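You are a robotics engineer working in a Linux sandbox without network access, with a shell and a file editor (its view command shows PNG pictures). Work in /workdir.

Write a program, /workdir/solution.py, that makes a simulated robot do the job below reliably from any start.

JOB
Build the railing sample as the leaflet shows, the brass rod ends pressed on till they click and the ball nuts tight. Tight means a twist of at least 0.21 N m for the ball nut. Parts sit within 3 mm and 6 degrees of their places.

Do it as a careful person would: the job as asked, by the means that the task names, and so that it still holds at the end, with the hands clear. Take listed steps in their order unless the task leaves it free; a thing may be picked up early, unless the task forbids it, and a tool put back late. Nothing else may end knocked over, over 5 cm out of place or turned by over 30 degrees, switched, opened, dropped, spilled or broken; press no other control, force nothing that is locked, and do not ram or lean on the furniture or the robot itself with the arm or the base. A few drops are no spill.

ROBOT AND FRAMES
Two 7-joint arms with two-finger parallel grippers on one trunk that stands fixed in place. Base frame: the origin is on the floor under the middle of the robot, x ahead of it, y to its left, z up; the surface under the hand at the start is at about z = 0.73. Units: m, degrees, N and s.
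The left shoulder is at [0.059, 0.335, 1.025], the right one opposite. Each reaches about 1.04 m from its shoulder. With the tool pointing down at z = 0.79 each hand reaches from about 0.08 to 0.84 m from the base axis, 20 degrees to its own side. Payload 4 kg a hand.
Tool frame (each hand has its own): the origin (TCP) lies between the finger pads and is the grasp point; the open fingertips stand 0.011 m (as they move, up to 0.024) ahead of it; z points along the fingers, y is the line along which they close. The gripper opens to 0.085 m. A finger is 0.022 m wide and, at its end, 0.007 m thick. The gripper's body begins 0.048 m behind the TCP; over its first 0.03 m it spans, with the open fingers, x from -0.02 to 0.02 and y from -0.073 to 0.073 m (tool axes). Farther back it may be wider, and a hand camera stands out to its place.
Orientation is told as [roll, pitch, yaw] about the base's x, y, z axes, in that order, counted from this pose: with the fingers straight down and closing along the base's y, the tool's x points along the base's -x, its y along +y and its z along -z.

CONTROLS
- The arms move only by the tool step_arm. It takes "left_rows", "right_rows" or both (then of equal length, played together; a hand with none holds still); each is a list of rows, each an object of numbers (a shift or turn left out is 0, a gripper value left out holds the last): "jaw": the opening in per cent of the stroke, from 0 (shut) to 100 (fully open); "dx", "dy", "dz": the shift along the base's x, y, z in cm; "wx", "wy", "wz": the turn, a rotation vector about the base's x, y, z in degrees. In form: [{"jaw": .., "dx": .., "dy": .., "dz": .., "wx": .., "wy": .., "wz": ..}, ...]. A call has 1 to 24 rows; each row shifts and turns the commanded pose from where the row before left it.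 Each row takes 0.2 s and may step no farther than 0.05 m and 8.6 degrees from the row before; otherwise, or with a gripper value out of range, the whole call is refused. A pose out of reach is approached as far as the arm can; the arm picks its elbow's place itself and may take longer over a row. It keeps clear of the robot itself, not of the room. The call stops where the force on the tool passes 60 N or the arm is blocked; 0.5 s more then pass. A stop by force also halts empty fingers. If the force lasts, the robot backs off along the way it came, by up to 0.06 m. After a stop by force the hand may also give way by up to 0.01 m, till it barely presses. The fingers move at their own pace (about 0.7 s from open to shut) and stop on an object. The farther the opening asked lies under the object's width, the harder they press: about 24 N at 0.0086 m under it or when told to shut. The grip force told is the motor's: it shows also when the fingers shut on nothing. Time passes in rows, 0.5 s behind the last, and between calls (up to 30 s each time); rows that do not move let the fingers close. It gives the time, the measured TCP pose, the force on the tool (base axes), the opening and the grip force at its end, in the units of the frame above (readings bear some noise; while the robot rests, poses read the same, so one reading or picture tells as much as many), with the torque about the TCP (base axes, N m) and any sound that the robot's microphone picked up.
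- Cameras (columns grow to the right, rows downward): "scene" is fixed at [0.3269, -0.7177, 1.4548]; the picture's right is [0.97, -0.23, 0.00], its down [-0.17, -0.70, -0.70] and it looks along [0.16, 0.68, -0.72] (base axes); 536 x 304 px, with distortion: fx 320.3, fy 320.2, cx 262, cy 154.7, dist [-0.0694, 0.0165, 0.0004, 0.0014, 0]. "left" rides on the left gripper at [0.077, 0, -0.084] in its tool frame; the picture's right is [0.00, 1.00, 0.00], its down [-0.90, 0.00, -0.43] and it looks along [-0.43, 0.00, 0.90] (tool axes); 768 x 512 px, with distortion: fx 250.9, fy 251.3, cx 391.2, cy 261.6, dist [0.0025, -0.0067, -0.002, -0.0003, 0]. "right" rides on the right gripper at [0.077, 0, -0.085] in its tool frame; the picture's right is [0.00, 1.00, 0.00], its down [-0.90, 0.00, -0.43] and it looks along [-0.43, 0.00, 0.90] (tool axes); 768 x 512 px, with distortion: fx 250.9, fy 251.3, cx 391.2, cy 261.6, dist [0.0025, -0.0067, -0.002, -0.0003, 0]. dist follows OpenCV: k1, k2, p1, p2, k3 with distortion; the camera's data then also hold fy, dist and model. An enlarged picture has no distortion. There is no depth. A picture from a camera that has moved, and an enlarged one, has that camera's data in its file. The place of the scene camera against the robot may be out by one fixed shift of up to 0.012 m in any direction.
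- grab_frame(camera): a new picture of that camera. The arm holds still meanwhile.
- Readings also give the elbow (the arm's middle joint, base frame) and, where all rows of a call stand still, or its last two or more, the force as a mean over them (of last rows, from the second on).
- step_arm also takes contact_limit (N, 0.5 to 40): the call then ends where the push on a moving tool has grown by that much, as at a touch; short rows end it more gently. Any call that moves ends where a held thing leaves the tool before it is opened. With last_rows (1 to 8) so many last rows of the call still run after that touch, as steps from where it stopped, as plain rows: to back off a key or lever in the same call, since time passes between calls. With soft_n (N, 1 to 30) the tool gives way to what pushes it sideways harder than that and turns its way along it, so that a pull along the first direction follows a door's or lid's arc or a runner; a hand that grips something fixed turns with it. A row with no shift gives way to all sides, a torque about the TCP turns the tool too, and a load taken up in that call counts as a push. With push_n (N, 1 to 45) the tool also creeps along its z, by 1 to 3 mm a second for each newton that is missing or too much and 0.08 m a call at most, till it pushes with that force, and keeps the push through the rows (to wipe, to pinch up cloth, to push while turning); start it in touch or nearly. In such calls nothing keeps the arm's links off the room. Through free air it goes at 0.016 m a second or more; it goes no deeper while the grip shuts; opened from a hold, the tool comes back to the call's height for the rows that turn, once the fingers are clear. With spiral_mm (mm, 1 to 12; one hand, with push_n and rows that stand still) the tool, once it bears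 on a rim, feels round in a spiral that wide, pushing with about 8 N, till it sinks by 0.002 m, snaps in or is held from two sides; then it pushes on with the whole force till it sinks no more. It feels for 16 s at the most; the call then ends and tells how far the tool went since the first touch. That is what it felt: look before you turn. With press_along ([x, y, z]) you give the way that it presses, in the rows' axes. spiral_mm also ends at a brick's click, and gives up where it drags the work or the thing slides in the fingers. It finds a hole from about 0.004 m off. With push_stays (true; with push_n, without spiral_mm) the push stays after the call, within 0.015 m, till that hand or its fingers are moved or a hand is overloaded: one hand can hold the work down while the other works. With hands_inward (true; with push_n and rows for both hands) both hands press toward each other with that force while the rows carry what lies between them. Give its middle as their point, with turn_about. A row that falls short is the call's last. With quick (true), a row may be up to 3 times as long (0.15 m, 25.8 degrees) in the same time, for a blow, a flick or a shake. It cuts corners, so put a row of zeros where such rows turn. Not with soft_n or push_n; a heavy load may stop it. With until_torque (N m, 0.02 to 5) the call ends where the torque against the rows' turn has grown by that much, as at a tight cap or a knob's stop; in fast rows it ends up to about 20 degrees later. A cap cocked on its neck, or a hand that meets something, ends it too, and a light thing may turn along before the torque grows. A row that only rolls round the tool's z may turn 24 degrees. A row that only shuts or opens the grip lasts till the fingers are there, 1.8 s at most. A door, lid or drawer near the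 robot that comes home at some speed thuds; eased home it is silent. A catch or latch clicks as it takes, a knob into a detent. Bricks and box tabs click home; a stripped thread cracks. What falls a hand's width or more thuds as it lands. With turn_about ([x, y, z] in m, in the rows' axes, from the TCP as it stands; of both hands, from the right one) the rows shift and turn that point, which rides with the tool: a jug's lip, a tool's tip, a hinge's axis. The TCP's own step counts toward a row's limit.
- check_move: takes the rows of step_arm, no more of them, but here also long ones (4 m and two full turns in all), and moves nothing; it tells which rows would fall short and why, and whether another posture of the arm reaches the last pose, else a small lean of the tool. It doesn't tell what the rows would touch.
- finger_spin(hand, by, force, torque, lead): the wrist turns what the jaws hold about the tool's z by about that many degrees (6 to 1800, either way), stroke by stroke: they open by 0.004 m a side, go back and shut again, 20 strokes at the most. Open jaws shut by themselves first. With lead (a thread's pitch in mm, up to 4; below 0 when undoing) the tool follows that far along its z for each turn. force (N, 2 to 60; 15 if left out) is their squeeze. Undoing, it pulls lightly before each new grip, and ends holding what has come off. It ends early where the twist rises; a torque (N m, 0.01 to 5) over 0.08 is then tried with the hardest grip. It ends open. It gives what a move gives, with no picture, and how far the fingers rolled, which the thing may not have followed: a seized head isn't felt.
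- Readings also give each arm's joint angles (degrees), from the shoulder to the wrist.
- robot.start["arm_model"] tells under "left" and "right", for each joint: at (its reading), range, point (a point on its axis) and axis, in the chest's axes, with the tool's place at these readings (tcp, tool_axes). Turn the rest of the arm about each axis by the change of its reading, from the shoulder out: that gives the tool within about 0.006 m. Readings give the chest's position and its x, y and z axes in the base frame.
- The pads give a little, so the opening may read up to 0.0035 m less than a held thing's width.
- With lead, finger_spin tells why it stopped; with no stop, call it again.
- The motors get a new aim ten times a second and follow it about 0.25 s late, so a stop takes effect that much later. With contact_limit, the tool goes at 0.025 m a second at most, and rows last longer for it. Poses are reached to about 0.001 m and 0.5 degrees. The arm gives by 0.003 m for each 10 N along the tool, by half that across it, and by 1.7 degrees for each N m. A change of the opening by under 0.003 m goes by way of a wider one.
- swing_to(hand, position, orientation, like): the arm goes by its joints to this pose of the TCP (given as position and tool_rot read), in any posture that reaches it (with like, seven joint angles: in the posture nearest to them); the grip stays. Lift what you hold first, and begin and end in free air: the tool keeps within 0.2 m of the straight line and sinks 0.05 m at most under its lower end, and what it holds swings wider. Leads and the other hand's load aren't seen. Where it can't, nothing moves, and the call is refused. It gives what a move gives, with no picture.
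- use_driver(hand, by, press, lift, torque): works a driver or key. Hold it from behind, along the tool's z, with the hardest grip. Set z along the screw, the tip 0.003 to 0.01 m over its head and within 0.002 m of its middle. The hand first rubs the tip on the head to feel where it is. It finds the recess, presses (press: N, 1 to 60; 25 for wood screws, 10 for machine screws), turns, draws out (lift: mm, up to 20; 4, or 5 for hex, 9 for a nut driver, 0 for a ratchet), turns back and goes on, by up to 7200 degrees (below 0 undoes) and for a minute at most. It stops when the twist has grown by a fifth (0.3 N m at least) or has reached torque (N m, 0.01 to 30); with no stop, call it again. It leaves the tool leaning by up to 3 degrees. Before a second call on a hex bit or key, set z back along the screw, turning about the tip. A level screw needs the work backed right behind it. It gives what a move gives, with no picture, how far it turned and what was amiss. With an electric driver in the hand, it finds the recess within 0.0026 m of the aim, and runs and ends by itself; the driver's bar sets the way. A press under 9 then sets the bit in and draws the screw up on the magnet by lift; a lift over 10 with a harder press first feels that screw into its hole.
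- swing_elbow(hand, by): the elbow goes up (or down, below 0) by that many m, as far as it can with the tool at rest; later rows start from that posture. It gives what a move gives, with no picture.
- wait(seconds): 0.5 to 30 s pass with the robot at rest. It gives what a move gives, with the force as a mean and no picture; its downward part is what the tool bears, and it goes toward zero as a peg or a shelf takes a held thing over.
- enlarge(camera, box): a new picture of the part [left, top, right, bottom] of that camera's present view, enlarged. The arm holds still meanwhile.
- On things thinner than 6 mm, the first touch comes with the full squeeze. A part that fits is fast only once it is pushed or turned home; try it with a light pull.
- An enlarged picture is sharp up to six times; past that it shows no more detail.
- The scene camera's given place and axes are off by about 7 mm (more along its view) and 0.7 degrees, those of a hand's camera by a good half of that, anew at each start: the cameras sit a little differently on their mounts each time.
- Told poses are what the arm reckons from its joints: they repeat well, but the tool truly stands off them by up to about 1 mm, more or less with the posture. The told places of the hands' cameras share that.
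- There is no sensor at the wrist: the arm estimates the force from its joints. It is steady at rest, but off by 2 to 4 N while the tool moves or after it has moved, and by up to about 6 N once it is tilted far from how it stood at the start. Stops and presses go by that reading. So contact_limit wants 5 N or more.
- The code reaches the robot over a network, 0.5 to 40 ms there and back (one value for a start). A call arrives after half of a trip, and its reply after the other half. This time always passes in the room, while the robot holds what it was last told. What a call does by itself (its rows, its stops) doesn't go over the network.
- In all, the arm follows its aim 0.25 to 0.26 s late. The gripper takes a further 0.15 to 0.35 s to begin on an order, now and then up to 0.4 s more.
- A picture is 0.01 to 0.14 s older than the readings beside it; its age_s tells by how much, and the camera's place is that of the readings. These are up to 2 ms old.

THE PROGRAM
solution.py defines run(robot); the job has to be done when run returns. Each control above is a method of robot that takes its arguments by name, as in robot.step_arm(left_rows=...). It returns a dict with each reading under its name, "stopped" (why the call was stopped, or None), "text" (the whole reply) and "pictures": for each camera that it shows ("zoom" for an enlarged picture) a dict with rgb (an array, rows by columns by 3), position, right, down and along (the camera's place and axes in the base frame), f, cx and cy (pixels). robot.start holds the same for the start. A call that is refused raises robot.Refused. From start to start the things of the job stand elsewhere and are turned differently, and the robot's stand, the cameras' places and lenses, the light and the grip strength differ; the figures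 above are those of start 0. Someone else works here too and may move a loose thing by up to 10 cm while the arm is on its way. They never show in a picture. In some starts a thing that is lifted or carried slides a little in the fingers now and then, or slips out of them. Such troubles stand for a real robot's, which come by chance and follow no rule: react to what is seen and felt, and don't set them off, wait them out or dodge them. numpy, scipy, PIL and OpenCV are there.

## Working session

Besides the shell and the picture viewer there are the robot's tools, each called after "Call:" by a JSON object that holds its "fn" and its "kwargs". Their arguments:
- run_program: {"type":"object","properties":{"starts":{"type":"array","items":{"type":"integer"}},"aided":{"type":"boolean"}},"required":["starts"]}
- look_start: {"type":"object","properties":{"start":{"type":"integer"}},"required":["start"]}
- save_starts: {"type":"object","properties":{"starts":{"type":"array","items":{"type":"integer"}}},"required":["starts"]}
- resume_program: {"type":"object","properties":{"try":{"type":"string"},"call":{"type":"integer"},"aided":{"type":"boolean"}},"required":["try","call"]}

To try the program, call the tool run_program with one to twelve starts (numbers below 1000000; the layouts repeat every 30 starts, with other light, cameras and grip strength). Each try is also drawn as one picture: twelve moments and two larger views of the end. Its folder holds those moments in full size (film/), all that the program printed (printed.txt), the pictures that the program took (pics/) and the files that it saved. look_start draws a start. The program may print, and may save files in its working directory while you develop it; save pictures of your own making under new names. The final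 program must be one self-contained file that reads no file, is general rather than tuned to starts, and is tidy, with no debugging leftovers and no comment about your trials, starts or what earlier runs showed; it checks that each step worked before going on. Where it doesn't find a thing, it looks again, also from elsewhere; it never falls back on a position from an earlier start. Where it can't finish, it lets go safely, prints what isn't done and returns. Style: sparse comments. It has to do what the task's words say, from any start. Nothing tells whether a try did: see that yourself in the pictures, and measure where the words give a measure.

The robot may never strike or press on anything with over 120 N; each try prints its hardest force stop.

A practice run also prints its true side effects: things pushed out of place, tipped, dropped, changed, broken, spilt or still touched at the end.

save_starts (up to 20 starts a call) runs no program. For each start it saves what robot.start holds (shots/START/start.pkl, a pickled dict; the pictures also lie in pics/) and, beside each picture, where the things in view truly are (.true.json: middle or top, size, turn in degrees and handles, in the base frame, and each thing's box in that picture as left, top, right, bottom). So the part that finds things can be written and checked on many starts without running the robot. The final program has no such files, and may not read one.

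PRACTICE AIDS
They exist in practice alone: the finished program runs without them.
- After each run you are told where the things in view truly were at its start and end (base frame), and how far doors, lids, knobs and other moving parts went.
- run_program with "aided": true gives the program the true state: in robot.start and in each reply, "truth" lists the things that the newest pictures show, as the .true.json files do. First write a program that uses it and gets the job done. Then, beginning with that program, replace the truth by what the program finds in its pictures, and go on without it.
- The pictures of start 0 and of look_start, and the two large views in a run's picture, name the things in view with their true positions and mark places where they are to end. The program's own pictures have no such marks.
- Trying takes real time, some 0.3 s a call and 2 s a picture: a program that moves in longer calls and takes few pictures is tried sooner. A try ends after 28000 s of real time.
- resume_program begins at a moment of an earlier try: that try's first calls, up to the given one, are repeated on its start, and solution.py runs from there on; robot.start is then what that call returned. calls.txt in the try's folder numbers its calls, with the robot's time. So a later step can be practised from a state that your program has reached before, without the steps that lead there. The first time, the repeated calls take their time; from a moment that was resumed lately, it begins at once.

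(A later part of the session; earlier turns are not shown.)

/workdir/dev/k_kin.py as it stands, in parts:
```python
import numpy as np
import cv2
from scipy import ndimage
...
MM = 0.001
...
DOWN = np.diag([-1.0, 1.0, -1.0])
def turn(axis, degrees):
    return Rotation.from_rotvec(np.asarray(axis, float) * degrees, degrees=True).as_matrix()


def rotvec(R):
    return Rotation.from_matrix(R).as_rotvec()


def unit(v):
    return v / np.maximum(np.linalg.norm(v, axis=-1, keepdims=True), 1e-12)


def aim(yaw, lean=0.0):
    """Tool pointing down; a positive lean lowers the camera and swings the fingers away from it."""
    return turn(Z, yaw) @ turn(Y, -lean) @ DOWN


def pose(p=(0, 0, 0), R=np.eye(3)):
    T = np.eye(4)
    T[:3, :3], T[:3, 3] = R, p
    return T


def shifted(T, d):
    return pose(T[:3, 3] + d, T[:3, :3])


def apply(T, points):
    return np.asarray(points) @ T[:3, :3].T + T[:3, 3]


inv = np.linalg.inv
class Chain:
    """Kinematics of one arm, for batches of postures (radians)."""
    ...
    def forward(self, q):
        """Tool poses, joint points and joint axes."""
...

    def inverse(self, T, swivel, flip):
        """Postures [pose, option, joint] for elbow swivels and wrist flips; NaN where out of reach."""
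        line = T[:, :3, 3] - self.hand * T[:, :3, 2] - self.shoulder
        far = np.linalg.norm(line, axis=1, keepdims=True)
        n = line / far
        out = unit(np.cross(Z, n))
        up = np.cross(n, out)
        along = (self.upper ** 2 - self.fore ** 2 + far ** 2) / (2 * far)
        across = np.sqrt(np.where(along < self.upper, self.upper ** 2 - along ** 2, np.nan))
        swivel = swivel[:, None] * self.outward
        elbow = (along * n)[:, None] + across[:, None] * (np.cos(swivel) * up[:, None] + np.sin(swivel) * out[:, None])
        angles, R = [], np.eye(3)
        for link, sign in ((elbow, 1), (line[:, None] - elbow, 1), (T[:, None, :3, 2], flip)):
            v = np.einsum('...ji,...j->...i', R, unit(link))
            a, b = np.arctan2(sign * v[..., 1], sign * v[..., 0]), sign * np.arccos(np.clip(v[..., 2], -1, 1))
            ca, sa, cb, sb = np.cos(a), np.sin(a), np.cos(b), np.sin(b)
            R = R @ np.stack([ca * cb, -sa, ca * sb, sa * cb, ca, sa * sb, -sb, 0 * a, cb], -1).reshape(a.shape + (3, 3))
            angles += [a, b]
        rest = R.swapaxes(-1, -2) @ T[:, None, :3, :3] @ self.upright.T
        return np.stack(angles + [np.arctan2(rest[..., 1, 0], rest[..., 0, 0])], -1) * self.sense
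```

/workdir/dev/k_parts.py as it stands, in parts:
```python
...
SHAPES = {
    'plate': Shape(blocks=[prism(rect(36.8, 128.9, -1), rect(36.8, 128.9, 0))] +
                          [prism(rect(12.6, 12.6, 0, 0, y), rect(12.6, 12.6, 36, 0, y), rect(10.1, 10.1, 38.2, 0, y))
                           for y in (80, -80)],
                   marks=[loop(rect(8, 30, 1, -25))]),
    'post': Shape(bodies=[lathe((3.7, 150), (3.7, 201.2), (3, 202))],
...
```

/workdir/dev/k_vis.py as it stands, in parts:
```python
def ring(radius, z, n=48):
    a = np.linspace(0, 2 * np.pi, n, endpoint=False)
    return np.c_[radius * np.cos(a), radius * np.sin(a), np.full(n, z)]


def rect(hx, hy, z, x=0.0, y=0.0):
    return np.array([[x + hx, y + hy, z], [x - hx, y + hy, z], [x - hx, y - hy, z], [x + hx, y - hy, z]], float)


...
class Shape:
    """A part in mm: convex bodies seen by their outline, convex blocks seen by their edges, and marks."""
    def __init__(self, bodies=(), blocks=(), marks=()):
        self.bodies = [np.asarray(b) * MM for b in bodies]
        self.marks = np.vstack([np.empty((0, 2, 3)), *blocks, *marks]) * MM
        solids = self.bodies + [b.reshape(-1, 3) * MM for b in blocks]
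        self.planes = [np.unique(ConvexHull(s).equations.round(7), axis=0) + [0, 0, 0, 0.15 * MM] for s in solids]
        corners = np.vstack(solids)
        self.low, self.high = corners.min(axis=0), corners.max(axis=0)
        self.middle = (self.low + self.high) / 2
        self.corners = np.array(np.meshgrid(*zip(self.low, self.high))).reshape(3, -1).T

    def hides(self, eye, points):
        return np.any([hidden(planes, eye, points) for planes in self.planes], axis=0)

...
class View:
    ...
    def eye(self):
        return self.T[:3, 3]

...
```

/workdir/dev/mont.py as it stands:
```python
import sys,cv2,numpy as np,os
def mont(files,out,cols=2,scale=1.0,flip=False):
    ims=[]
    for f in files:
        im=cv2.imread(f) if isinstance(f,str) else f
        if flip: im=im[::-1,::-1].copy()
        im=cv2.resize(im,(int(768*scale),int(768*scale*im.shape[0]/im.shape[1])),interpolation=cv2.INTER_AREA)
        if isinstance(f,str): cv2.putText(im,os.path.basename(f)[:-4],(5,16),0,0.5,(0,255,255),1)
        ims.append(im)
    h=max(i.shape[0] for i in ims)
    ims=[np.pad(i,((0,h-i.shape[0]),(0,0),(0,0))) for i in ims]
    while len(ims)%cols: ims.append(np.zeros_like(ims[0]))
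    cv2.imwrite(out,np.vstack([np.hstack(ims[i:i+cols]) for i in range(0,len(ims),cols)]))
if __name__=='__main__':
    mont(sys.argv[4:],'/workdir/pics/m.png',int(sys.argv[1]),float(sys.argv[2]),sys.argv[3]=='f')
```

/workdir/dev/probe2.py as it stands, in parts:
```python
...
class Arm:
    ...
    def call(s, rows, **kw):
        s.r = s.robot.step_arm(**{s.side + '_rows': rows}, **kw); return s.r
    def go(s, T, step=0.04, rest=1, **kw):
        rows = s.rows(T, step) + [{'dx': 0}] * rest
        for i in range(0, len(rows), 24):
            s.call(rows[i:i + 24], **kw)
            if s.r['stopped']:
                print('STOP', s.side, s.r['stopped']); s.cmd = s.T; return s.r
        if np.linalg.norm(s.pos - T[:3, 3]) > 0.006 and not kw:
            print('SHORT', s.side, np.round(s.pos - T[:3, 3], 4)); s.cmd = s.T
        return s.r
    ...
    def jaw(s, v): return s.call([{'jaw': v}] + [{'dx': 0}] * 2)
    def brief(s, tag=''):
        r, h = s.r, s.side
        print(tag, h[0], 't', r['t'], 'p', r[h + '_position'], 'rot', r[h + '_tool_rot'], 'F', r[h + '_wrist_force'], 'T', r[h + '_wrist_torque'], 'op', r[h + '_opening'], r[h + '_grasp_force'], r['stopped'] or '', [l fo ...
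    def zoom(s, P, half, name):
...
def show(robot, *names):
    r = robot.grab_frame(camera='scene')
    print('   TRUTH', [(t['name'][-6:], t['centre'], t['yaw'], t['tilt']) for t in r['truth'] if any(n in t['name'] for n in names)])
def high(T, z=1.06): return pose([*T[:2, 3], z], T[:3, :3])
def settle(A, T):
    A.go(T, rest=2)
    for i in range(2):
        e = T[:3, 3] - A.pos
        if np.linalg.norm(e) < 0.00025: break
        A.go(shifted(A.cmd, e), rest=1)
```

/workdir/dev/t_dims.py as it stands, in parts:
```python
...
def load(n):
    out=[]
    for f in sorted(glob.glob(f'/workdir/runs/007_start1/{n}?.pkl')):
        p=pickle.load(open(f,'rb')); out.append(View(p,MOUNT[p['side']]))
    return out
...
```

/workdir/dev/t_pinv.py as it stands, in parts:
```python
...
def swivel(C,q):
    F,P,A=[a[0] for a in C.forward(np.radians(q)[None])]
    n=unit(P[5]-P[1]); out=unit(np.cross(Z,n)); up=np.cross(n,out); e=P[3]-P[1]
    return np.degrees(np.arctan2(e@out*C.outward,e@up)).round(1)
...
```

View /workdir/pics/m.png

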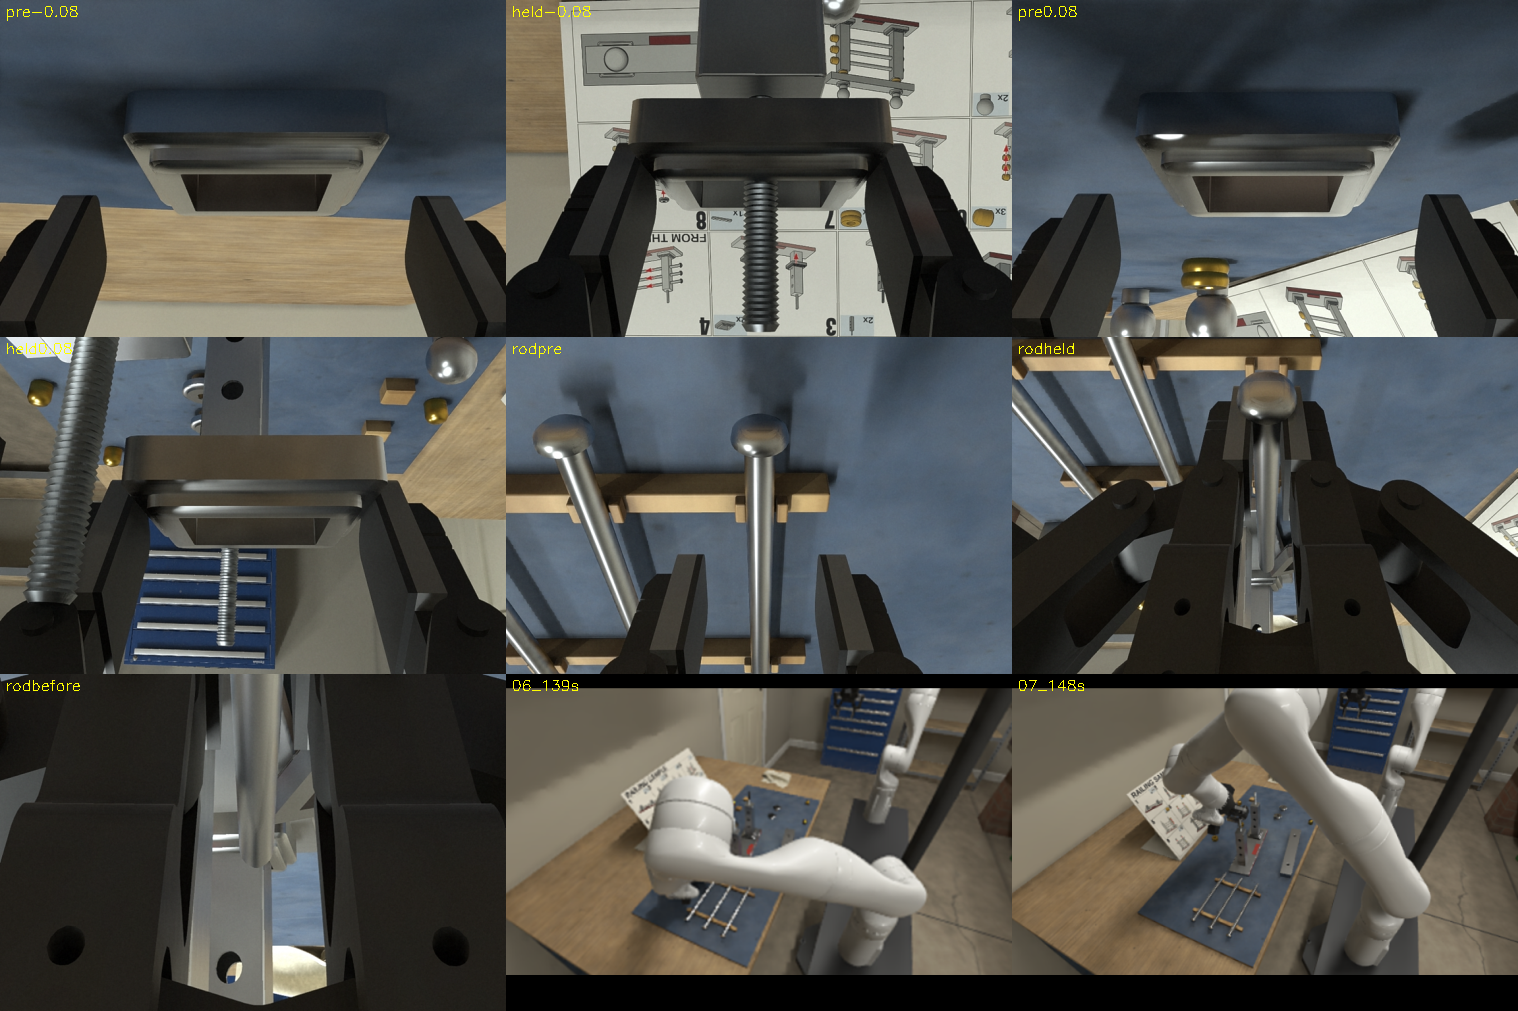

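```bash
cd /workdir/dev; sed -i "s/r\['stopped'\] or '', \[l for l in r\['text'\].split('\\\\n') if not l.startswith(('left', 'right', 'chest', 't:'))\]/[l[:90] for l in r['text'].split('\\\\n') if not l.startswith(('left', 'right', 'chest', 't:', 'stops so'))]/; s/print('STOP', s.side, s.r\['stopped'\]); s.cmd = s.T/s.cmd = s.T/" probe2.py; grep -n "l\[:90\]" probe2.py | cut -c1-60
cat > p8.py <<'E'
def run(robot):
    L, R = Arm(robot, 'left'), Arm(robot, 'right')
    P = np.array([0.5287, 0.060, 0.754])
    def grasp(c, yaw, th, back=0.006, tip=0.0215):
        Rm = aim(yaw, th)
        corner = Rm @ [0.011, 0, tip]
        return pose(np.array(c) + [0, 0, 0.0008] - corner - turn(Z, yaw) @ [back, 0, 0], Rm)
    for (x, y, yaw), sy, err, gy, dy in (((0.614, 0.278, -64), 0.08, 0.001, -64, -90),):
        G = grasp([x, y, 0.742], gy, 40)
        D = grasp([P[0] + err, P[1] + sy, 0.754], dy, 40)
        L.go(high(G, 1.05)); L.jaw(80); L.go(shifted(G, [0, 0, .04])); settle(L, shifted(G, [0, 0, .01]))
        L.go(G, step=0.003, contact_limit=8); L.jaw(0); L.brief('grip')
        L.go(high(G, 1.03)); show(robot, 'cover')
        L.go(high(D, 1.03)); settle(L, shifted(D, [0, 0, 0.16]))
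        L.go(shifted(L.cmd, [0, 0, -0.03]), step=0.003, contact_limit=8); L.brief('down'); show(robot, 'cover')
        if L.r['stopped']: return
        L.go(shifted(L.cmd, [0, 0, -0.135]), step=0.01, contact_limit=8); L.brief('down')
        L.jaw(80); L.go(shifted(L.cmd, [0, 0.05, 0.05])); show(robot, 'cover', 'post')
    for x, z in ((0.5277, 0.799),):
        Rm = aim(-90, 20)
        yh = 0.4455
        def at(p): return pose(np.array(p) + [0, -0.014, 0] - Rm @ [0, 0, 0.016], Rm)
        G = at([x, yh, 0.759])
        L.go(high(G, 0.9)); L.jaw(35); L.go(shifted(G, [0, 0, .05])); settle(L, shifted(G, [0, 0, .012])); L.go(G, step=0.003, contact_limit=8)
        L.jaw(0); L.brief('grip'); L.go(shifted(L.cmd, [0, 0, 0.04]), step=0.01, rest=3); L.brief('lifted'); show(robot, 'cross')
        D = at([P[0], P[1] + 0.095, z])
        settle(L, shifted(D, [0, 0.21, 0])); L.brief('before'); show(robot, 'cross'); L.zoom(L.pos - [0, .18, .016], 0.05, 'rodbefore')
        for d in (0.165, 0.06, 0.029):
            L.go(shifted(L.cmd, [0, D[1, 3] + d - L.cmd[1, 3], 0]), step=0.005, contact_limit=8); L.brief(f'in {d}'); show(robot, 'cross', 'post')
            L.zoom([P[0], P[1] + .095, z], 0.06, f'rodin{d}')
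            if L.r['stopped']: break
E
cat k_kin.py k_vis.py k_parts.py probe2.py p8.py > ../solution.py
```

```text
49:        print(tag, h[0], 't', r['t'], 'p', r[h + '_positi
```

Call:
{"fn": "resume_program", "kwargs": {"try": "011_start1", "call": 80, "aided": true}}

```text
start 1: the program ran to its end; ended at 160 s after 19 calls; force stops 0; side effects: rail post1 is still touched; picture: runs/012_start1/film.png
truly, at the start (base frame, m): square post middle [0.539, -0.325, 0.843], turned 37.0 degrees; square cover middle [0.614, 0.278, 0.749], turned -64.0 degrees; brass neck middle [0.608, -0.025, 0.749], turned -26.0 degrees; stepped washer middle [0.483, -0.14, 0.754], turned -90.0 degrees; square post middle [0.395, -0.261, 0.843], turned -6.0 degrees; square cover middle [0.638, 0.397, 0.749], turned 100.0 degrees; brass neck middle [0.664, 0.098, 0.749], turned 0.0 degrees; stepped washer middle [0.483, -0.21, 0.754], turned -90.0 degrees; handrail middle [0.357, 0.047, 0.752], turned 99.0 degrees; cross rod middle [0.407, 0.348, 0.759], turned 0.0 degrees; cross rod middle [0.467, 0.348, 0.759], turned 0.0 degrees; cross rod middle [0.527, 0.348, 0.759], turned 0.0 degrees; ball nut middle [0.695, 0.027, 0.763], turned -59.0 degrees; ball nut middle [0.663, -0.056, 0.763], turned -116.0 degrees; brass rod end middle [0.365, -0.311, 0.752], turned -109.0 degrees; brass rod end middle [0.69, -0.17, 0.752], turned -77.0 degrees
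truly, at the end (base frame, m): square post middle [0.525, -0.022, 0.855], turned 92.0 degrees; stepped washer middle [0.483, -0.14, 0.754], turned -90.0 degrees; square post middle [0.518, 0.136, 0.855], turned -88.0 degrees; square cover middle [0.525, -0.022, 0.761], turned 92.0 degrees; stepped washer middle [0.483, -0.21, 0.754], turned -90.0 degrees; handrail middle [0.357, 0.047, 0.752], turned 99.0 degrees; cross rod middle [0.407, 0.348, 0.759], turned 0.0 degrees; cross rod middle [0.467, 0.348, 0.759], turned 0.0 degrees; cross rod middle [0.527, 0.348, 0.759], turned 0.0 degrees; brass rod end middle [0.365, -0.311, 0.752], turned -109.0 degrees; brass rod end middle [0.337, -0.157, 0.752], turned 100.0 degrees; sample base middle [0.522, 0.058, 0.767], turned -88.0 degrees; blue job board middle [0.513, 0.06, 0.744], turned -90.0 degrees; leaflet middle [0.838, 0.041, 0.863], turned -87.0 degrees
SHORT left [-0.0117 -0.0403 -0.0034]
SHORT left [-0.0118 -0.0388  0.2294]
SHORT left [-0.0118 -0.0387  0.2556]
SHORT left [-0.0118 -0.0369  0.2468]
SHORT left [-0.0116 -0.0352  0.2384]
grip l t 150.9 p [0.5838, 0.3042, 0.8331] rot [-10.8, -35.3, -40.1] F [-2.2, 1.6, 1.0] T [-0.05, -0.1, 0.07] op 0.0 19.4 []
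SHORT left [-0.0249  0.0157  0.0677]
   TRUTH [(' cover', [0.614, 0.278, 0.749], -64.0, 0), (' cover', [0.528, -0.02, 0.761], 90.0, 0)]
SHORT left [0.0346 0.1013 0.0445]
SHORT left [0.0322 0.0983 0.1319]
down l t 159.5 p [0.5299, 0.1497, 0.93] rot [-7.9, -37.8, -56.2] F [0.1, 2.5, 0.9] T [-0.16, -0.14, 0.13] op 0.0 16.0 ['stopped in row 5 (left hand): the force on the tool changed by as much as was asked; the c']
   TRUTH [(' cover', [0.525, -0.022, 0.761], 92.0, 0)]
```

```bash
cd /workdir/dev; cat > p9.py <<'E'
def run(robot):
    L, R = Arm(robot, 'left'), Arm(robot, 'right')
    print(np.degrees(L.chain.high).round(), L.r['left_joint angles'], L.r['right_joint angles'], L.r['right_position'])
    G = pose([0.6088, 0.288, 1.05], aim(-64, 40))
    rows = L.rows(G)
    print(robot.check_move(left_rows=rows)['text'])
    for r in rows:
        L.call([r]); print(L.r['t'], L.r['left_position'], L.r['left_joint angles'], [l[:200] for l in L.r['text'].split('\n') if not l.startswith(('left', 'right', 'chest', 't:', 'stops so'))])
E
cat k_kin.py k_vis.py k_parts.py probe2.py p9.py > ../solution.py
```

```text
(no output)
```

Call:
{"fn": "resume_program", "kwargs": {"try": "011_start1", "call": 80}}

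```text
start 1: the program ran to its end; ended at 131 s after 10 calls; force stops 0; side effects: none; picture: runs/013_start1/film.png
truly, at the start (base frame, m): square post middle [0.539, -0.325, 0.843], turned 37.0 degrees; square cover middle [0.614, 0.278, 0.749], turned -64.0 degrees; brass neck middle [0.608, -0.025, 0.749], turned -26.0 degrees; stepped washer middle [0.483, -0.14, 0.754], turned -90.0 degrees; square post middle [0.395, -0.261, 0.843], turned -6.0 degrees; square cover middle [0.638, 0.397, 0.749], turned 100.0 degrees; brass neck middle [0.664, 0.098, 0.749], turned 0.0 degrees; stepped washer middle [0.483, -0.21, 0.754], turned -90.0 degrees; handrail middle [0.357, 0.047, 0.752], turned 99.0 degrees; cross rod middle [0.407, 0.348, 0.759], turned 0.0 degrees; cross rod middle [0.467, 0.348, 0.759], turned 0.0 degrees; cross rod middle [0.527, 0.348, 0.759], turned 0.0 degrees; ball nut middle [0.695, 0.027, 0.763], turned -59.0 degrees; ball nut middle [0.663, -0.056, 0.763], turned -116.0 degrees; brass rod end middle [0.365, -0.311, 0.752], turned -109.0 degrees; brass rod end middle [0.69, -0.17, 0.752], turned -77.0 degrees
truly, at the end (base frame, m): square post middle [0.528, -0.02, 0.855], turned 90.0 degrees; square cover middle [0.614, 0.278, 0.749], turned -64.0 degrees; stepped washer middle [0.483, -0.14, 0.754], turned -90.0 degrees; square post middle [0.528, 0.14, 0.855], turned -90.0 degrees; square cover middle [0.528, -0.02, 0.761], turned 90.0 degrees; brass neck middle [0.664, 0.098, 0.749], turned 0.0 degrees; stepped washer middle [0.483, -0.21, 0.754], turned -90.0 degrees; handrail middle [0.357, 0.047, 0.752], turned 99.0 degrees; cross rod middle [0.407, 0.348, 0.759], turned 0.0 degrees; cross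 rod middle [0.467, 0.348, 0.759], turned 0.0 degrees; cross rod middle [0.527, 0.348, 0.759], turned 0.0 degrees; ball nut middle [0.695, 0.027, 0.763], turned -59.0 degrees; ball nut middle [0.663, -0.056, 0.763], turned -116.0 degrees; brass rod end middle [0.365, -0.311, 0.752], turned -109.0 degrees; brass rod end middle [0.69, -0.17, 0.752], turned -77.0 degrees; brass rod end middle [0.337, -0.157, 0.752], turned 100.0 degrees
[175. 126. 175. 145. 175. 117. 175.] [19.1, 31.8, -53.1, 94.8, 70.9, 65.8, 83.0] [-101.8, 17.3, -70.8, 88.1, 16.3, 86.0, 120.9] [0.3002, -0.6001, 1.0999]
left hand would fall short: row 8, 9 (row 8: joint 7 at its end (1 is at the shoulder); short by 0.007 m and 2.0 degrees; another posture of the arm reaches the last pose)
122.9 [0.5274, 0.015, 1.0303] [7.1, 28.2, -57.8, 101.6, 71.4, 56.2, 90.6] []
123.8 [0.538, 0.049, 1.033] [-5.7, 25.4, -62.1, 106.2, 69.9, 45.9, 101.4] []
124.8 [0.5486, 0.0832, 1.0348] [-21.4, 26.6, -71.0, 108.7, 67.7, 39.0, 115.4] []
125.7 [0.5585, 0.1179, 1.0369] [-35.6, 34.3, -83.6, 109.4, 68.6, 39.7, 128.6] []
126.5 [0.5688, 0.1515, 1.0402] [-43.8, 45.1, -93.9, 107.8, 69.2, 45.7, 142.6] []
127.3 [0.5783, 0.1862, 1.042] [-48.0, 56.7, -102.7, 104.6, 69.3, 54.5, 157.3] []
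128.1 [0.5881, 0.2202, 1.0441] [-49.4, 66.6, -110.1, 99.2, 68.2, 64.5, 171.6] []
129.6 [0.5973, 0.2469, 1.0457] [-35.6, 88.8, -140.0, 94.2, 87.7, 99.5, 175.5] []
130.5 [0.5967, 0.2481, 1.0454] [-31.2, 91.8, -146.9, 94.5, 92.5, 106.9, 175.0] []
```

```bash
cd /workdir
python3 - <<'E'
import pickle,glob
exec(open('dev/dv.py').read())
seen=set()
for f in sorted(glob.glob('runs/010_start*/*.pkl')):
    p=pickle.load(open(f,'rb'))
    for t in p['truth']:
        k=(f.split('/')[1],t['name'])
        if k in seen or any(n in t['name'] for n in ('post','cover','neck','washer','rod','nut','handrail')): continue
        seen.add(k); print(k[0],{a:b for a,b in t.items() if a!='box'},p['P'])
st=pickle.load(open('shots/1/start.pkl','rb')); C=Chain(st,'left')
q0=np.radians([19.1, 31.8, -53.1, 94.8, 70.9, 65.8, 83.0]); q1=np.radians([-33,43,-38,88,-22,48,-72])
T,P,A=C.forward(q0+(q1-q0)*np.linspace(0,1,11)[:,None])
for t in T: print(t[:3,3],apply(t,[0.098,0,-0.084]),apply(t,[0,0.05,0.02]),apply(t,[0,-0.05,0.02]))
E
for r in 007 008 011; do awk '{if($4=="swing_to") printf "%.1f ", $2-p; p=$2}' runs/${r}_start1/calls.txt; echo; done
```

```text
[ 0.517 -0.02   1.029] [ 0.388 -0.02   1.03 ] [0.53  0.03  1.013] [ 0.53  -0.07   1.013]
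[0.52  0.022 0.993] [ 0.402 -0.024  1.017] [0.511 0.068 0.967] [ 0.55  -0.022  0.984]
[0.518 0.057 0.964] [ 0.431 -0.024  1.014] [0.489 0.09  0.932] [0.562 0.027 0.958]
[0.514 0.084 0.942] [ 0.474 -0.014  1.015] [0.471 0.096 0.911] [0.566 0.074 0.933]
[0.511 0.105 0.926] [0.524 0.013 1.016] [0.465 0.092 0.901] [0.562 0.116 0.912]
[0.513 0.12  0.918] [0.574 0.058 1.013] [0.476 0.085 0.901] [0.551 0.15  0.895]
[0.521 0.133 0.916] [0.613 0.118 1.005] [0.502 0.084 0.908] [0.539 0.173 0.885]
[0.536 0.147 0.918] [0.635 0.187 0.991] [0.541 0.094 0.918] [0.531 0.186 0.882]
[0.559 0.166 0.925] [0.64  0.254 0.974] [0.587 0.12  0.928] [0.532 0.193 0.887]
[0.588 0.191 0.935] [0.628 0.312 0.958] [0.633 0.162 0.937] [0.546 0.198 0.902]
[0.62  0.227 0.947] [0.609 0.355 0.947] [0.673 0.219 0.942] [0.576 0.21  0.923]
5.3 5.9 6.3 3.0 6.7 2.9 3.4 3.7 2.4 11.3 10.5 3.0 2.4 4.5 4.2 3.6 3.1 3.5 6.7 4.1 3.5 4.5 3.6 3.8 9.8 1.6 3.9 8.0 7.3 9.2 3.8 6.9 
5.4 5.3 4.2 5.9 
5.4 5.3 4.2 5.9 3.7 9.5 
```

```bash
cd /workdir/dev; python3 - <<'E'
import re
s=open('k_kin.py').read()
s=s.replace("import numpy as np\n","from functools import lru_cache\n\nimport numpy as np\n",1) if 'lru_cache' not in s else s
s=s.replace('''    def inverse(self, T, swivel, flip):''','''    def follow(self, q, paths):
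        """Postures [path, step, joint] along tool paths, moving the joints as little as can be."""
        postures = []
        for goal in paths.swapaxes(0, 1):
            for _ in range(2):
                T, points, axes = self.forward(q)
                J = np.concatenate([np.cross(axes, T[:, None, :3, 3] - points), axes], axis=2)
                error = np.c_[goal[:, :3, 3] - T[:, :3, 3], np.cross(T[:, :3, :3], goal[:, :3, :3], axis=1).sum(axis=2) / 2]
                q = q + (J @ np.linalg.solve(J.swapaxes(1, 2) @ J + 1e-5 * np.eye(6), error[..., None]))[..., 0]
            postures.append(q)
        return np.stack(postures, axis=1)

    def room(self, q):
        """Degrees left to the nearest joint stop, straight elbow or straight wrist."""
        stops = np.minimum(q - self.low, self.high - q).min(axis=-1)
        bends = np.minimum(q[..., 3] - np.radians(12), np.abs(q[..., 5]) - np.radians(10))
        return np.nan_to_num(np.degrees(np.minimum(stops, bends)), nan=-90)

    def inverse(self, T, swivel, flip):''')
open('k_kin.py','w').write(s)
s=open('k_vis.py').read()
s=s.replace('''        corners = np.vstack(solids)
        self.low, self.high = corners.min(axis=0), corners.max(axis=0)
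''','''        self.solids, self.vertices = solids, np.vstack(solids)
        self.low, self.high = self.vertices.min(axis=0), self.vertices.max(axis=0)
''')
s=s.replace('''    def hides(self, eye, points):''','''    @cached_property
    def cloud(self):
        """Points on the surface, some 5 mm apart."""
        points = []
        for solid, planes in zip(self.solids, self.planes):
            spans = zip(solid.min(axis=0), solid.max(axis=0))
            grid = np.array(np.meshgrid(*[np.linspace(a, b, 3 + 2 * int((b - a) / 0.011)) for a, b in spans])).reshape(3, -1).T
            depth = (grid @ planes[:, :3].T + planes[:, 3]).max(axis=1)
            points.append(grid[(depth < 1.5 * MM) & (depth > -3 * MM)])
        return np.vstack(points)

    def clearance(self, poses, points, enough=0.03):
        """How near the points come to the shape in any of these poses."""
        least = enough
        for T in poses:
            near = points[(np.abs(points - apply(T, self.middle)) < np.abs(T[:3, :3]) @ (self.high - self.middle) + least).all(axis=1)]
            local = (near - T[:3, 3]) @ T[:3, :3]
            for solid, planes in zip(self.solids, self.planes):
                close = local[((local > solid.min(axis=0) - enough) & (local < solid.max(axis=0) + enough)).all(axis=1)]
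                least = (close @ planes[:, :3].T + planes[:, 3]).max(axis=1).min(initial=least)
            if least < 0:
                break
        return least

    def hides(self, eye, points):''')
open('k_vis.py','w').write(s)
s=open('k_kin.py').read()
s=s.replace("from functools import lru_cache","from functools import cached_property, lru_cache")
open('k_kin.py','w').write(s)
E
cat > k_arm.py <<'E'


def fingertip(width):
    """How far the fingertips stand ahead of the TCP at this opening."""
    return np.sqrt(0.057 ** 2 - (width / 2 - 0.0063) ** 2) - 0.033


@lru_cache(maxsize=None)
def hand_shape(opening):
    w, tip = opening / 2, fingertip(opening * MM) / MM

    def finger(half, *profile):
        return [np.array([[x, s * y, z] for x in (half, -half) for y, z in profile]) for s in (1, -1)]

    def box(x0, x1, hy, z0, z1):
        return np.vstack([rect((x1 - x0) / 2, hy, z, (x0 + x1) / 2) for z in (z0, z1)])

    return Shape(bodies=finger(11, (w, tip), (w + 7, tip), (w + 13.5, tip - 6), (w + 13.5, tip - 38), (w, tip - 38)) +
                 finger(18, (w + 2, tip - 38), (w + 14, tip - 30), (w + 30, tip - 46), (62 + w / 4, -65), (45, -100), (13, -100), (13, -55)) +
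                 [box(-20, 20, 38, -48, -100), box(-52, -28, 15, -83, -120), box(64, 98, 13, -84, -117), box(30, 80, 45, -117, -170),
                  np.vstack([ring(r, z, 12) for r, z in ((33, -80), (39, -100), (48, -150), (48, -355))])])


def coordinates(T):
    """Position, tilt vector and yaw of a tool pose."""
    tilt = unit(np.cross(-Z, T[:3, 2])) * np.arccos(np.clip(-T[2, 2], -1, 1))
    flat = Rotation.from_rotvec(-tilt).as_matrix() @ T[:3, :3] @ DOWN
    return np.r_[T[:3, 3], tilt[:2], np.arctan2(flat[1, 0], flat[0, 0])]


def polyline(corners):
    """Tool poses one row apart through these coordinates."""
    c = [corners[0][None]]
    for a, b in zip(corners, corners[1:]):
        steps = max(np.linalg.norm(b[:3] - a[:3]) / 0.04, np.linalg.norm(b[3:] - a[3:]) / np.radians(8))
        if steps > 1e-4:
            c.append(np.linspace(a, b, int(np.ceil(steps)) + 1)[1:])
    c = np.vstack(c)
    T = np.tile(np.eye(4), (len(c), 1, 1))
    T[:, :3, 3] = c[:, :3]
    T[:, :3, :3] = (Rotation.from_rotvec(c[:, 3:] * [1, 1, 0]) * Rotation.from_rotvec(c[:, 3:] * [0, 0, 1])).as_matrix() @ DOWN
    return T


def row(A, B, share=1.0):
    step = np.r_[100 * (B[:3, 3] - A[:3, 3]), np.degrees(rotvec(B[:3, :3] @ A[:3, :3].T))] * share
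    return dict(zip(('dx', 'dy', 'dz', 'wx', 'wy', 'wz'), step.round(5).tolist()))


REST = {'dx': 0.0}
SWIVELS = np.radians([25, 10, 40, 55])


class Setback(Exception):
    pass


class Link:
    """The robot's controls and its newest readings."""

    def __init__(self, robot):
        self.robot, self.reading = robot, robot.start

    def call(self, control, **arguments):
        try:
            reply = getattr(self.robot, control)(**arguments)
        except self.robot.Refused as refusal:
            raise Setback(f'{control} was refused: {refusal}')
        if 'left_position' in reply:
            self.reading = reply
        return reply


class Arm:
    def __init__(self, link, side):
        self.link, self.side = link, side
        self.chain = Chain(link.robot.start, side)
        self.mount = np.eye(4)
        self.held = None

    def read(self, name):
        return np.array(self.link.reading[f'{self.side}_{name}'])

    @property
    def T(self):
        return pose(self.read('position'), Rotation.from_euler('xyz', self.read('tool_rot'), degrees=True).as_matrix() @ DOWN)

    @property
    def hand(self):
        return hand_shape(int(round(float(self.read('opening')) / MM)))

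    def play(self, rows, **guards):
        for first in range(0, len(rows), 24):
            reply = self.link.call('step_arm', **{f'{self.side}_rows': rows[first:first + 24]}, **guards)
            if reply['stopped']:
                break
        return reply

    def line(self, T, step=0.04, rest=0, **guards):
        """Goes straight to a pose."""
        here = self.T
        count = max(np.linalg.norm(T[:3, 3] - here[:3, 3]) / step, np.linalg.norm(rotvec(T[:3, :3] @ here[:3, :3].T)) / np.radians(8))
        count = int(count) + 1
        return self.play([row(here, T, 1 / count)] * count + [REST] * rest, **guards)

    def shift(self, d, **options):
        return self.line(shifted(self.T, d), **options)

    def miss(self, T):
        here = self.T
        return max(np.linalg.norm(T[:3, 3] - here[:3, 3]), 0.1 * np.linalg.norm(rotvec(T[:3, :3] @ here[:3, :3].T)))

    def settle(self, T, within=0.3 * MM):
        for _ in range(3):
            if self.miss(T) < within:
                return
            if self.line(T, rest=1)['stopped']:
                break
        if self.miss(T) > within + 2 * MM:
            raise Setback('the hand did not reach its place')

    def open(self, width):
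        self.play([{'jaw': float(np.clip(width / 0.085 * 100, 0, 100))}, REST])

    def ease(self, poses):
        """The joints' room at each pose, for the best elbow swivel."""
        return self.chain.room(self.chain.inverse(np.asarray(poses), SWIVELS, np.ones(len(SWIVELS)))).max(axis=1)

    def clearance(self, poses, points):
        bodies = [(self.hand, poses)] + ([(self.held.shape, poses @ self.held.grip)] if self.held else [])
        return min(shape.clearance(Ts, points) for shape, Ts in bodies)

    def home(self, yaw=0.0):
        return np.r_[self.chain.shoulder[:2] + [0.33, 0.03 * self.chain.outward], 1.14, 0, 0, yaw]

    def route(self, q, here, goals, points):
        """The shortest clear path that the joints can follow to one of the goals, each a pose and those that follow it."""
        start, options = coordinates(here), []
        for index, (first, *others) in enumerate(goals):
            end = coordinates(first)
            tail = [coordinates(T) for T in others]
            for c in tail:
                c[5] = end[5] + (c[5] - end[5] + np.pi) % (2 * np.pi) - np.pi
            spin = (end[5] - start[5]) % (2 * np.pi)
            for yaw in (spin, spin - 2 * np.pi):
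                last, *rest = [c + np.eye(6)[5] * (start[5] + yaw - end[5]) for c in [end] + tail]
                beyond = polyline([last] + rest)[1:]
                for height in np.unique(np.maximum([0, 0.86, 0.93, 1.0, 1.07, 1.15], min(start[2], last[2]))):
                    a, b = (np.r_[c[:2], max(c[2], height), c[3:]] for c in (start, last))
                    upright = (a + b) / 2 * [1, 1, 1, 0, 0, 1]
                    for via in ([], [upright], [np.r_[self.home()[:2], upright[2:]]]):
                        path = polyline([start, a] + via + [b, last])
                        options.append((index, len(path), np.vstack([path, beyond])))
        longest = max(len(path) for _, _, path in options)
        padded = np.array([path[np.minimum(np.arange(longest), len(path) - 1)] for _, _, path in options])
        room = self.chain.room(self.chain.follow(np.tile(q, (len(options), 1)), padded))
        least = (room - np.minimum(room[:, :1] - 5, 0)).min(axis=1)
        costs = np.array([count for _, count, _ in options]) + np.maximum(20 - room[:, -1], 0) + np.maximum(12 - least, 0)
        for k in np.argsort(costs):
            index, count, path = options[k]
            if least[k] > 3:
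                tight = self.clearance(path[[0, count - 1]], points)
                if self.clearance(path[1:count], points) > min(tight - 2 * MM, 0.015):
                    return index, path[:count]
        return None

    def travel(self, goals, points):
        """Goes to the first pose of one of the goals and tells which."""
        found = self.route(np.radians(self.read('joint angles')), self.T, goals, points) or self.unwind(goals, points)
        index, path = found
        if len(path) > 1:
            stopped = self.play([row(A, B) for A, B in zip(path, path[1:])] + [REST])['stopped']
            if stopped or self.miss(path[-1]) > 0.015:
                raise Setback(f'the {self.side} arm was held up on its way')
        return index

    def unwind(self, goals, points):
        """Swings high up into a fresh posture from which a goal can be reached."""
        for goal in goals:
            T = polyline([self.home(coordinates(goal[0])[5])])
            for q in self.chain.inverse(T, SWIVELS, np.ones(len(SWIVELS)))[0]:
                if self.chain.room(q) > 5 and self.route(q, T[0], [goal], points):
                    self.rise(points)
                    self.link.call('swing_to', hand=self.side, position=T[0, :3, 3].tolist(), like=np.degrees(q).tolist(),
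                                   orientation=Rotation.from_matrix(T[0, :3, :3] @ DOWN).as_euler('xyz', degrees=True).tolist())
                    found = self.route(np.radians(self.read('joint angles')), self.T, goals, points)
                    if found:
                        return found
        raise Setback(f'the {self.side} arm finds no way')

    def rise(self, points):
        yaw = coordinates(self.T)[5]
        goals = [polyline([self.home(yaw + change)]) for change in (0, 1, -1)]
        found = self.route(np.radians(self.read('joint angles')), self.T, goals, points)
        if found is None:
            self.shift([0, 0, max(1.14 - self.T[2, 3], 0)])
        elif len(found[1]) > 1:
            self.play([row(A, B) for A, B in zip(found[1], found[1][1:])])
E
cat > t_route.py <<'E'
exec(open('/workdir/dev/dv.py').read())
for f in ('k_parts','k_arm'): exec(open(f'/workdir/dev/{f}.py').read())
st=pickle.load(open('/workdir/shots/1/start.pkl','rb'))
class R: start=st; Refused=Exception
L=Arm(Link(R),'left'); C=L.chain
q0=np.radians([19.1, 31.8, -53.1, 94.8, 70.9, 65.8, 83.0]); T0=C.forward(q0[None])[0][0]; G=pose([0.6088, 0.288, 1.05], aim(-64, 40))
Ts=np.array([pose(T0[:3,3]*(1-s)+G[:3,3]*s,aim(-64*s,40)) for s in np.arange(1,10)/9])
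print(np.degrees(C.follow(q0[None],Ts[None])[0]).round(1))
P=np.array([0.5287,0.06,0.754])
pts=np.vstack([apply(pose(P),SHAPES['plate'].cloud)]+[apply(pose(P+[0,y,0]),SHAPES['post'].cloud) for y in (.08,-.08)])
print({k:len(s.cloud) for k,s in SHAPES.items()})
G=pose([0.6088, 0.288, 0.83], aim(-64, 40))
t=time.time(); i,path=L.route(q0,T0,[[G,shifted(G,[0,0,-.06])]],pts); print(time.time()-t,len(path))
q=C.follow(q0[None],path[None])[0]
for T,qq in zip(path,q): print(coordinates(T),np.degrees(qq).round(),C.room(qq).round())
E
python3 t_route.py
```

```text
[[   7.5   27.7  -56.9  101.5   70.8   55.5   91. ]
 [  -5.7   24.9  -61.5  106.2   69.    45.   102.1]
 [ -20.1   24.4  -67.7  108.9   64.9   36.3  117.1]
 [ -34.    28.1  -75.9  109.4   59.7   32.6  134.9]
 [ -44.3   35.9  -84.4  107.8   56.2   35.   152.1]
 [ -50.3   45.3  -91.3  104.2   53.9   41.5  167.9]
 [ -53.2   53.8  -96.3   98.8   51.5   49.9  182.9]
 [ -54.1   60.6  -99.9   91.7   49.1   59.1  197. ]
 [ -53.6   65.5 -102.3   83.    46.9   68.9  210.2]]
{'plate': 2689, 'post': 792, 'cover': 481, 'rod': 224, 'end': 70, 'neck': 148, 'rail': 1170, 'washer': 253, 'nut': 216}
0.07924461364746094 41
[ 0.517 -0.02   1.029  0.001 -0.698 -0.   ] [ 19.  32. -53.  95.  71.  66.  83.] 50.0
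[ 0.511 -0.001  1.024  0.001 -0.663  0.129] [ 16.  30. -54.  97.  68.  64.  77.] 48.0
[ 0.504  0.018  1.019  0.001 -0.628  0.258] [ 13.  28. -54. 100.  65.  61.  72.] 45.0
[ 0.498  0.038  1.014  0.001 -0.593  0.387] [  9.  26. -55. 102.  62.  59.  68.] 43.0
[ 0.492  0.057  1.009  0.001 -0.558  0.517] [  6.  24. -55. 104.  59.  56.  63.] 41.0
[ 0.485  0.076  1.004  0.001 -0.523  0.646] [  2.  23. -55. 106.  55.  54.  60.] 39.0
[ 0.479  0.095  0.999  0.001 -0.488  0.775] [ -2.  21. -55. 107.  51.  52.  57.] 38.0
[ 0.473  0.115  0.994  0.001 -0.453  0.904] [ -5.  20. -56. 109.  47.  50.  54.] 36.0
[ 0.466  0.134  0.989  0.001 -0.419  1.033] [ -9.  18. -56. 110.  43.  49.  52.] 35.0
[ 0.46   0.153  0.984  0.001 -0.384  1.162] [-13.  17. -55. 112.  39.  47.  50.] 33.0
[ 0.453  0.173  0.979  0.    -0.349  1.292] [-17.  16. -55. 113.  35.  46.  49.] 32.0
[ 0.447  0.192  0.974  0.    -0.314  1.421] [-20.  15. -55. 114.  31.  46.  47.] 31.0
[ 0.441  0.211  0.969  0.    -0.279  1.55 ] [-24.  14. -54. 115.  27.  46.  46.] 30.0
[ 0.434  0.23   0.964  0.    -0.244  1.679] [-27.  14. -53. 115.  24.  46.  44.] 30.0
[ 0.428  0.25   0.959  0.    -0.209  1.808] [-29.  13. -52. 116.  21.  46.  42.] 29.0
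[ 0.422  0.269  0.954  0.    -0.174  1.937] [-32.  13. -50. 116.  18.  47.  40.] 29.0
[ 0.415  0.288  0.949  0.    -0.14   2.066] [-33.  14. -48. 117.  16.  48.  38.] 28.0
[ 0.409  0.307  0.944  0.    -0.105  2.196] [-35.  14. -46. 117.  15.  49.  35.] 28.0
[ 0.402  0.327  0.939  0.    -0.07   2.325] [-36.  14. -44. 117.  14.  50.  32.] 28.0
[ 0.396  0.346  0.934  0.    -0.035  2.454] [-37.  15. -42. 116.  13.  51.  28.] 29.0
[ 0.39   0.365  0.929  0.    -0.     2.583] [-38.  16. -39. 116.  13.  52.  24.] 29.0
[ 0.401  0.361  0.924 -0.031 -0.015  2.712] [-38.  17. -38. 115.  11.  51.  19.] 30.0
[ 0.412  0.358  0.919 -0.063 -0.031  2.841] [-37.  18. -36. 115.   9.  49.  13.] 30.0
[ 0.423  0.354  0.914 -0.094 -0.046  2.971] [-36.  20. -35. 114.   8.  47.   8.] 31.0
[ 0.434  0.35   0.909 -0.125 -0.061  3.1  ] [-35.  21. -33. 114.   5.  46.   3.] 31.0
[ 0.445  0.346  0.905 -0.157 -0.077 -3.054] [-35.  22. -32. 113.   3.  44.  -2.] 32.0
[ 0.455  0.342  0.9   -0.188 -0.092 -2.925] [-34.  24. -31. 112.   1.  43.  -7.] 33.0
[ 0.466  0.338  0.895 -0.22  -0.107 -2.796] [-33.  25. -29. 112.  -2.  41. -12.] 31.0
[ 0.477  0.334  0.89  -0.251 -0.122 -2.667] [-33.  27. -28. 111.  -5.  40. -16.] 30.0
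[ 0.488  0.33   0.885 -0.282 -0.138 -2.538] [-33.  28. -27. 110.  -7.  39. -20.] 29.0
[ 0.499  0.327  0.88  -0.314 -0.153 -2.409] [-32.  30. -26. 110. -11.  38. -25.] 28.0
[ 0.51   0.323  0.875 -0.345 -0.168 -2.279] [-32.  31. -26. 109. -14.  37. -29.] 27.0
[ 0.521  0.319  0.87  -0.376 -0.184 -2.15 ] [-32.  33. -25. 108. -17.  37. -33.] 27.0
[ 0.532  0.315  0.865 -0.408 -0.199 -2.021] [-31.  35. -24. 107. -20.  36. -37.] 26.0
[ 0.543  0.311  0.86  -0.439 -0.214 -1.892] [-31.  36. -24. 106. -23.  36. -40.] 26.0
[ 0.554  0.307  0.855 -0.471 -0.23  -1.763] [-31.  38. -23. 105. -27.  35. -44.] 25.0
[ 0.565  0.303  0.85  -0.502 -0.245 -1.634] [-31.  40. -23. 104. -30.  35. -48.] 25.0
[ 0.576  0.3    0.845 -0.533 -0.26  -1.504] [-31.  42. -22. 103. -33.  35. -52.] 25.0
[ 0.587  0.296  0.84  -0.565 -0.275 -1.375] [-31.  44. -22. 101. -37.  35. -56.] 25.0
[ 0.598  0.292  0.835 -0.596 -0.291 -1.246] [-30.  46. -22. 100. -40.  36. -60.] 26.0
[ 0.609  0.288  0.83  -0.627 -0.306 -1.117] [-30.  48. -21.  99. -43.  36. -65.] 26.0
```

```bash
cd /workdir/dev; cat > probe3.py <<'E'
import pickle
from types import SimpleNamespace as NS
def brief(A, tag=''):
    r, h = A.link.reading, A.side
    print(tag, h[0], 't', r['t'], 'p', r[h + '_position'], 'rot', r[h + '_tool_rot'], 'F', r[h + '_wrist_force'], 'T', r[h + '_wrist_torque'], 'op', r[h + '_opening'], r[h + '_grasp_force'], [l[:150].replace('the force on the tool changed by as much as was asked; the commanded pose now lies on the row\'s line, as far along as the tool got','contact') for l in r['text'].split('\n') if not l.startswith(('left', 'right', 'chest', 't:', 'stops so'))])
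def zoom(A, P, half, name):
    T = A.T; c = apply(T, [0.077, 0, -0.0845]); C = T[:3, :3] @ np.array([[0, 1, 0], [-.903, 0, -.43], [-.43, 0, .903]]).T
    v = C.T @ (np.array(P) - c)
    u = 250.9 * v[:2] / v[2] + [391.2, 261.6]; h = 250.9 * half / v[2]
    box = [int(u[0] - 1.5 * h), int(u[1] - h), int(u[0] + 1.5 * h), int(u[1] + h)]
    box = [max(box[0], 0), max(box[1], 0), min(box[2], 768), min(box[3], 512)]
    pic = A.link.robot.enlarge(camera=A.side, box=box)['pictures']['zoom']; pic['T'] = T; pic['side'] = A.side; pic['op'] = float(A.read('opening'))
    pickle.dump(pic, open(name + '.pkl', 'wb')); cv2.imwrite(name + '.png', pic['rgb'][:, :, ::-1])
    return pic
def show(robot, *names, cam='scene'):
    r = robot.grab_frame(camera=cam)
    print('   TRUTH', [(t['name'][-4:], t['centre'], t['yaw'], t['tilt']) for t in r['truth'] if any(n in t['name'] for n in names)])
def up(T, z): return shifted(T, [0, 0, z])
P = np.array([0.5287, 0.060, 0.754])
PTS = np.vstack([apply(pose(P), SHAPES['plate'].cloud)] + [apply(pose(P + [0, y, 0]), SHAPES['post'].cloud) for y in (.08, -.08)] +
                [rect(0.3, 0.5, 0.775, 0.5)[0] - [x, y, 0] for x in np.arange(0, .6, .02) for y in np.arange(0, 1, .02)])
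E
cat > p10.py <<'E'
def run(robot):
    link = Link(robot); L, R = Arm(link, 'left'), Arm(link, 'right')
    def grasp(c, yaw, th, back=0.006, tip=0.0215):
        Rm = aim(yaw, th)
        return pose(np.array(c) + [0, 0, 0.0008] - Rm @ [0.011, 0, tip] - turn(Z, yaw) @ [back, 0, 0], Rm)
    G = grasp([0.614, 0.278, 0.742], -64, 40); D = grasp([P[0] + 0.001, P[1] + 0.08, 0.754], -90, 40)
    L.travel([[up(G, .06), G]], PTS); L.open(0.068); L.settle(up(G, .01)); L.line(G, step=0.003, contact_limit=8); L.open(0); brief(L, 'grip')
    L.held = NS(shape=SHAPES['cover'], grip=inv(G) @ pose([0.614, 0.278, 0.742], turn(Z, -64)))
    L.shift([0, 0, .06]); L.travel([[up(D, .215), D]], PTS); L.settle(up(D, .16))
    L.shift([0, 0, -0.03], step=0.003, contact_limit=8); brief(L, 'down')
    if link.reading['stopped']: return
    L.shift([0, 0, -0.135], step=0.01, contact_limit=8); brief(L, 'down')
    L.open(0.068); L.held = None; L.shift([0, 0.05, 0.05]); show(robot, 'cover', 'post')
    for x, z, err in ((0.5277, 0.799, [0, 0, 0]), (0.4677, 0.839, [0.0012, 0, 0]), (0.4077, 0.879, [0, 0, -0.0012])):
        Rm = aim(-90, 20)
        def at(p): return pose(np.array(p) + [0, -0.012, 0] - Rm @ [0, 0, 0.016], Rm)
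        G = at([x, 0.4455, 0.759])
        L.travel([[up(G, .06), G]], PTS); L.open(0.03); L.settle(up(G, .012)); L.line(G, step=0.003, contact_limit=8)
        L.open(0); brief(L, 'grip'); L.shift([0, 0, 0.04], step=0.01)
        D = at(np.array([P[0], P[1] + 0.095, z]) + err)
        L.line(shifted(D, [0, 0.21, 0])); L.settle(shifted(D, [0, 0.21, 0])); show(robot, 'cross'); zoom(L, L.T[:3, 3] - [0, .18, .016], 0.05, f'rodbefore{z}')
        for d in (0.165, 0.06, 0.028):
            L.line(shifted(D, [0, d, 0]), step=0.005, contact_limit=8); brief(L, f'in {d}')
            if link.reading['stopped']: show(robot, 'cross', 'post'); zoom(L, [P[0], P[1] + .095, z], 0.06, 'stop'); return
        show(robot, 'cross', 'post')
        L.open(0.03); L.shift([0, 0.04, 0]); L.open(0); show(robot, 'cross'); zoom(L, [P[0], P[1] + .11, z], 0.04, f'rodfree{z}')
        L.shift([0, -0.05, 0], step=0.005, contact_limit=10); brief(L, 'pushed'); L.shift([0, 0.03, 0]); show(robot, 'cross', 'post'); zoom(L, [P[0], P[1] + .095, z], 0.04, f'rodhome{z}')
E
cat k_kin.py k_vis.py k_parts.py k_arm.py probe3.py p10.py > ../solution.py
```

```text
(no output)
```

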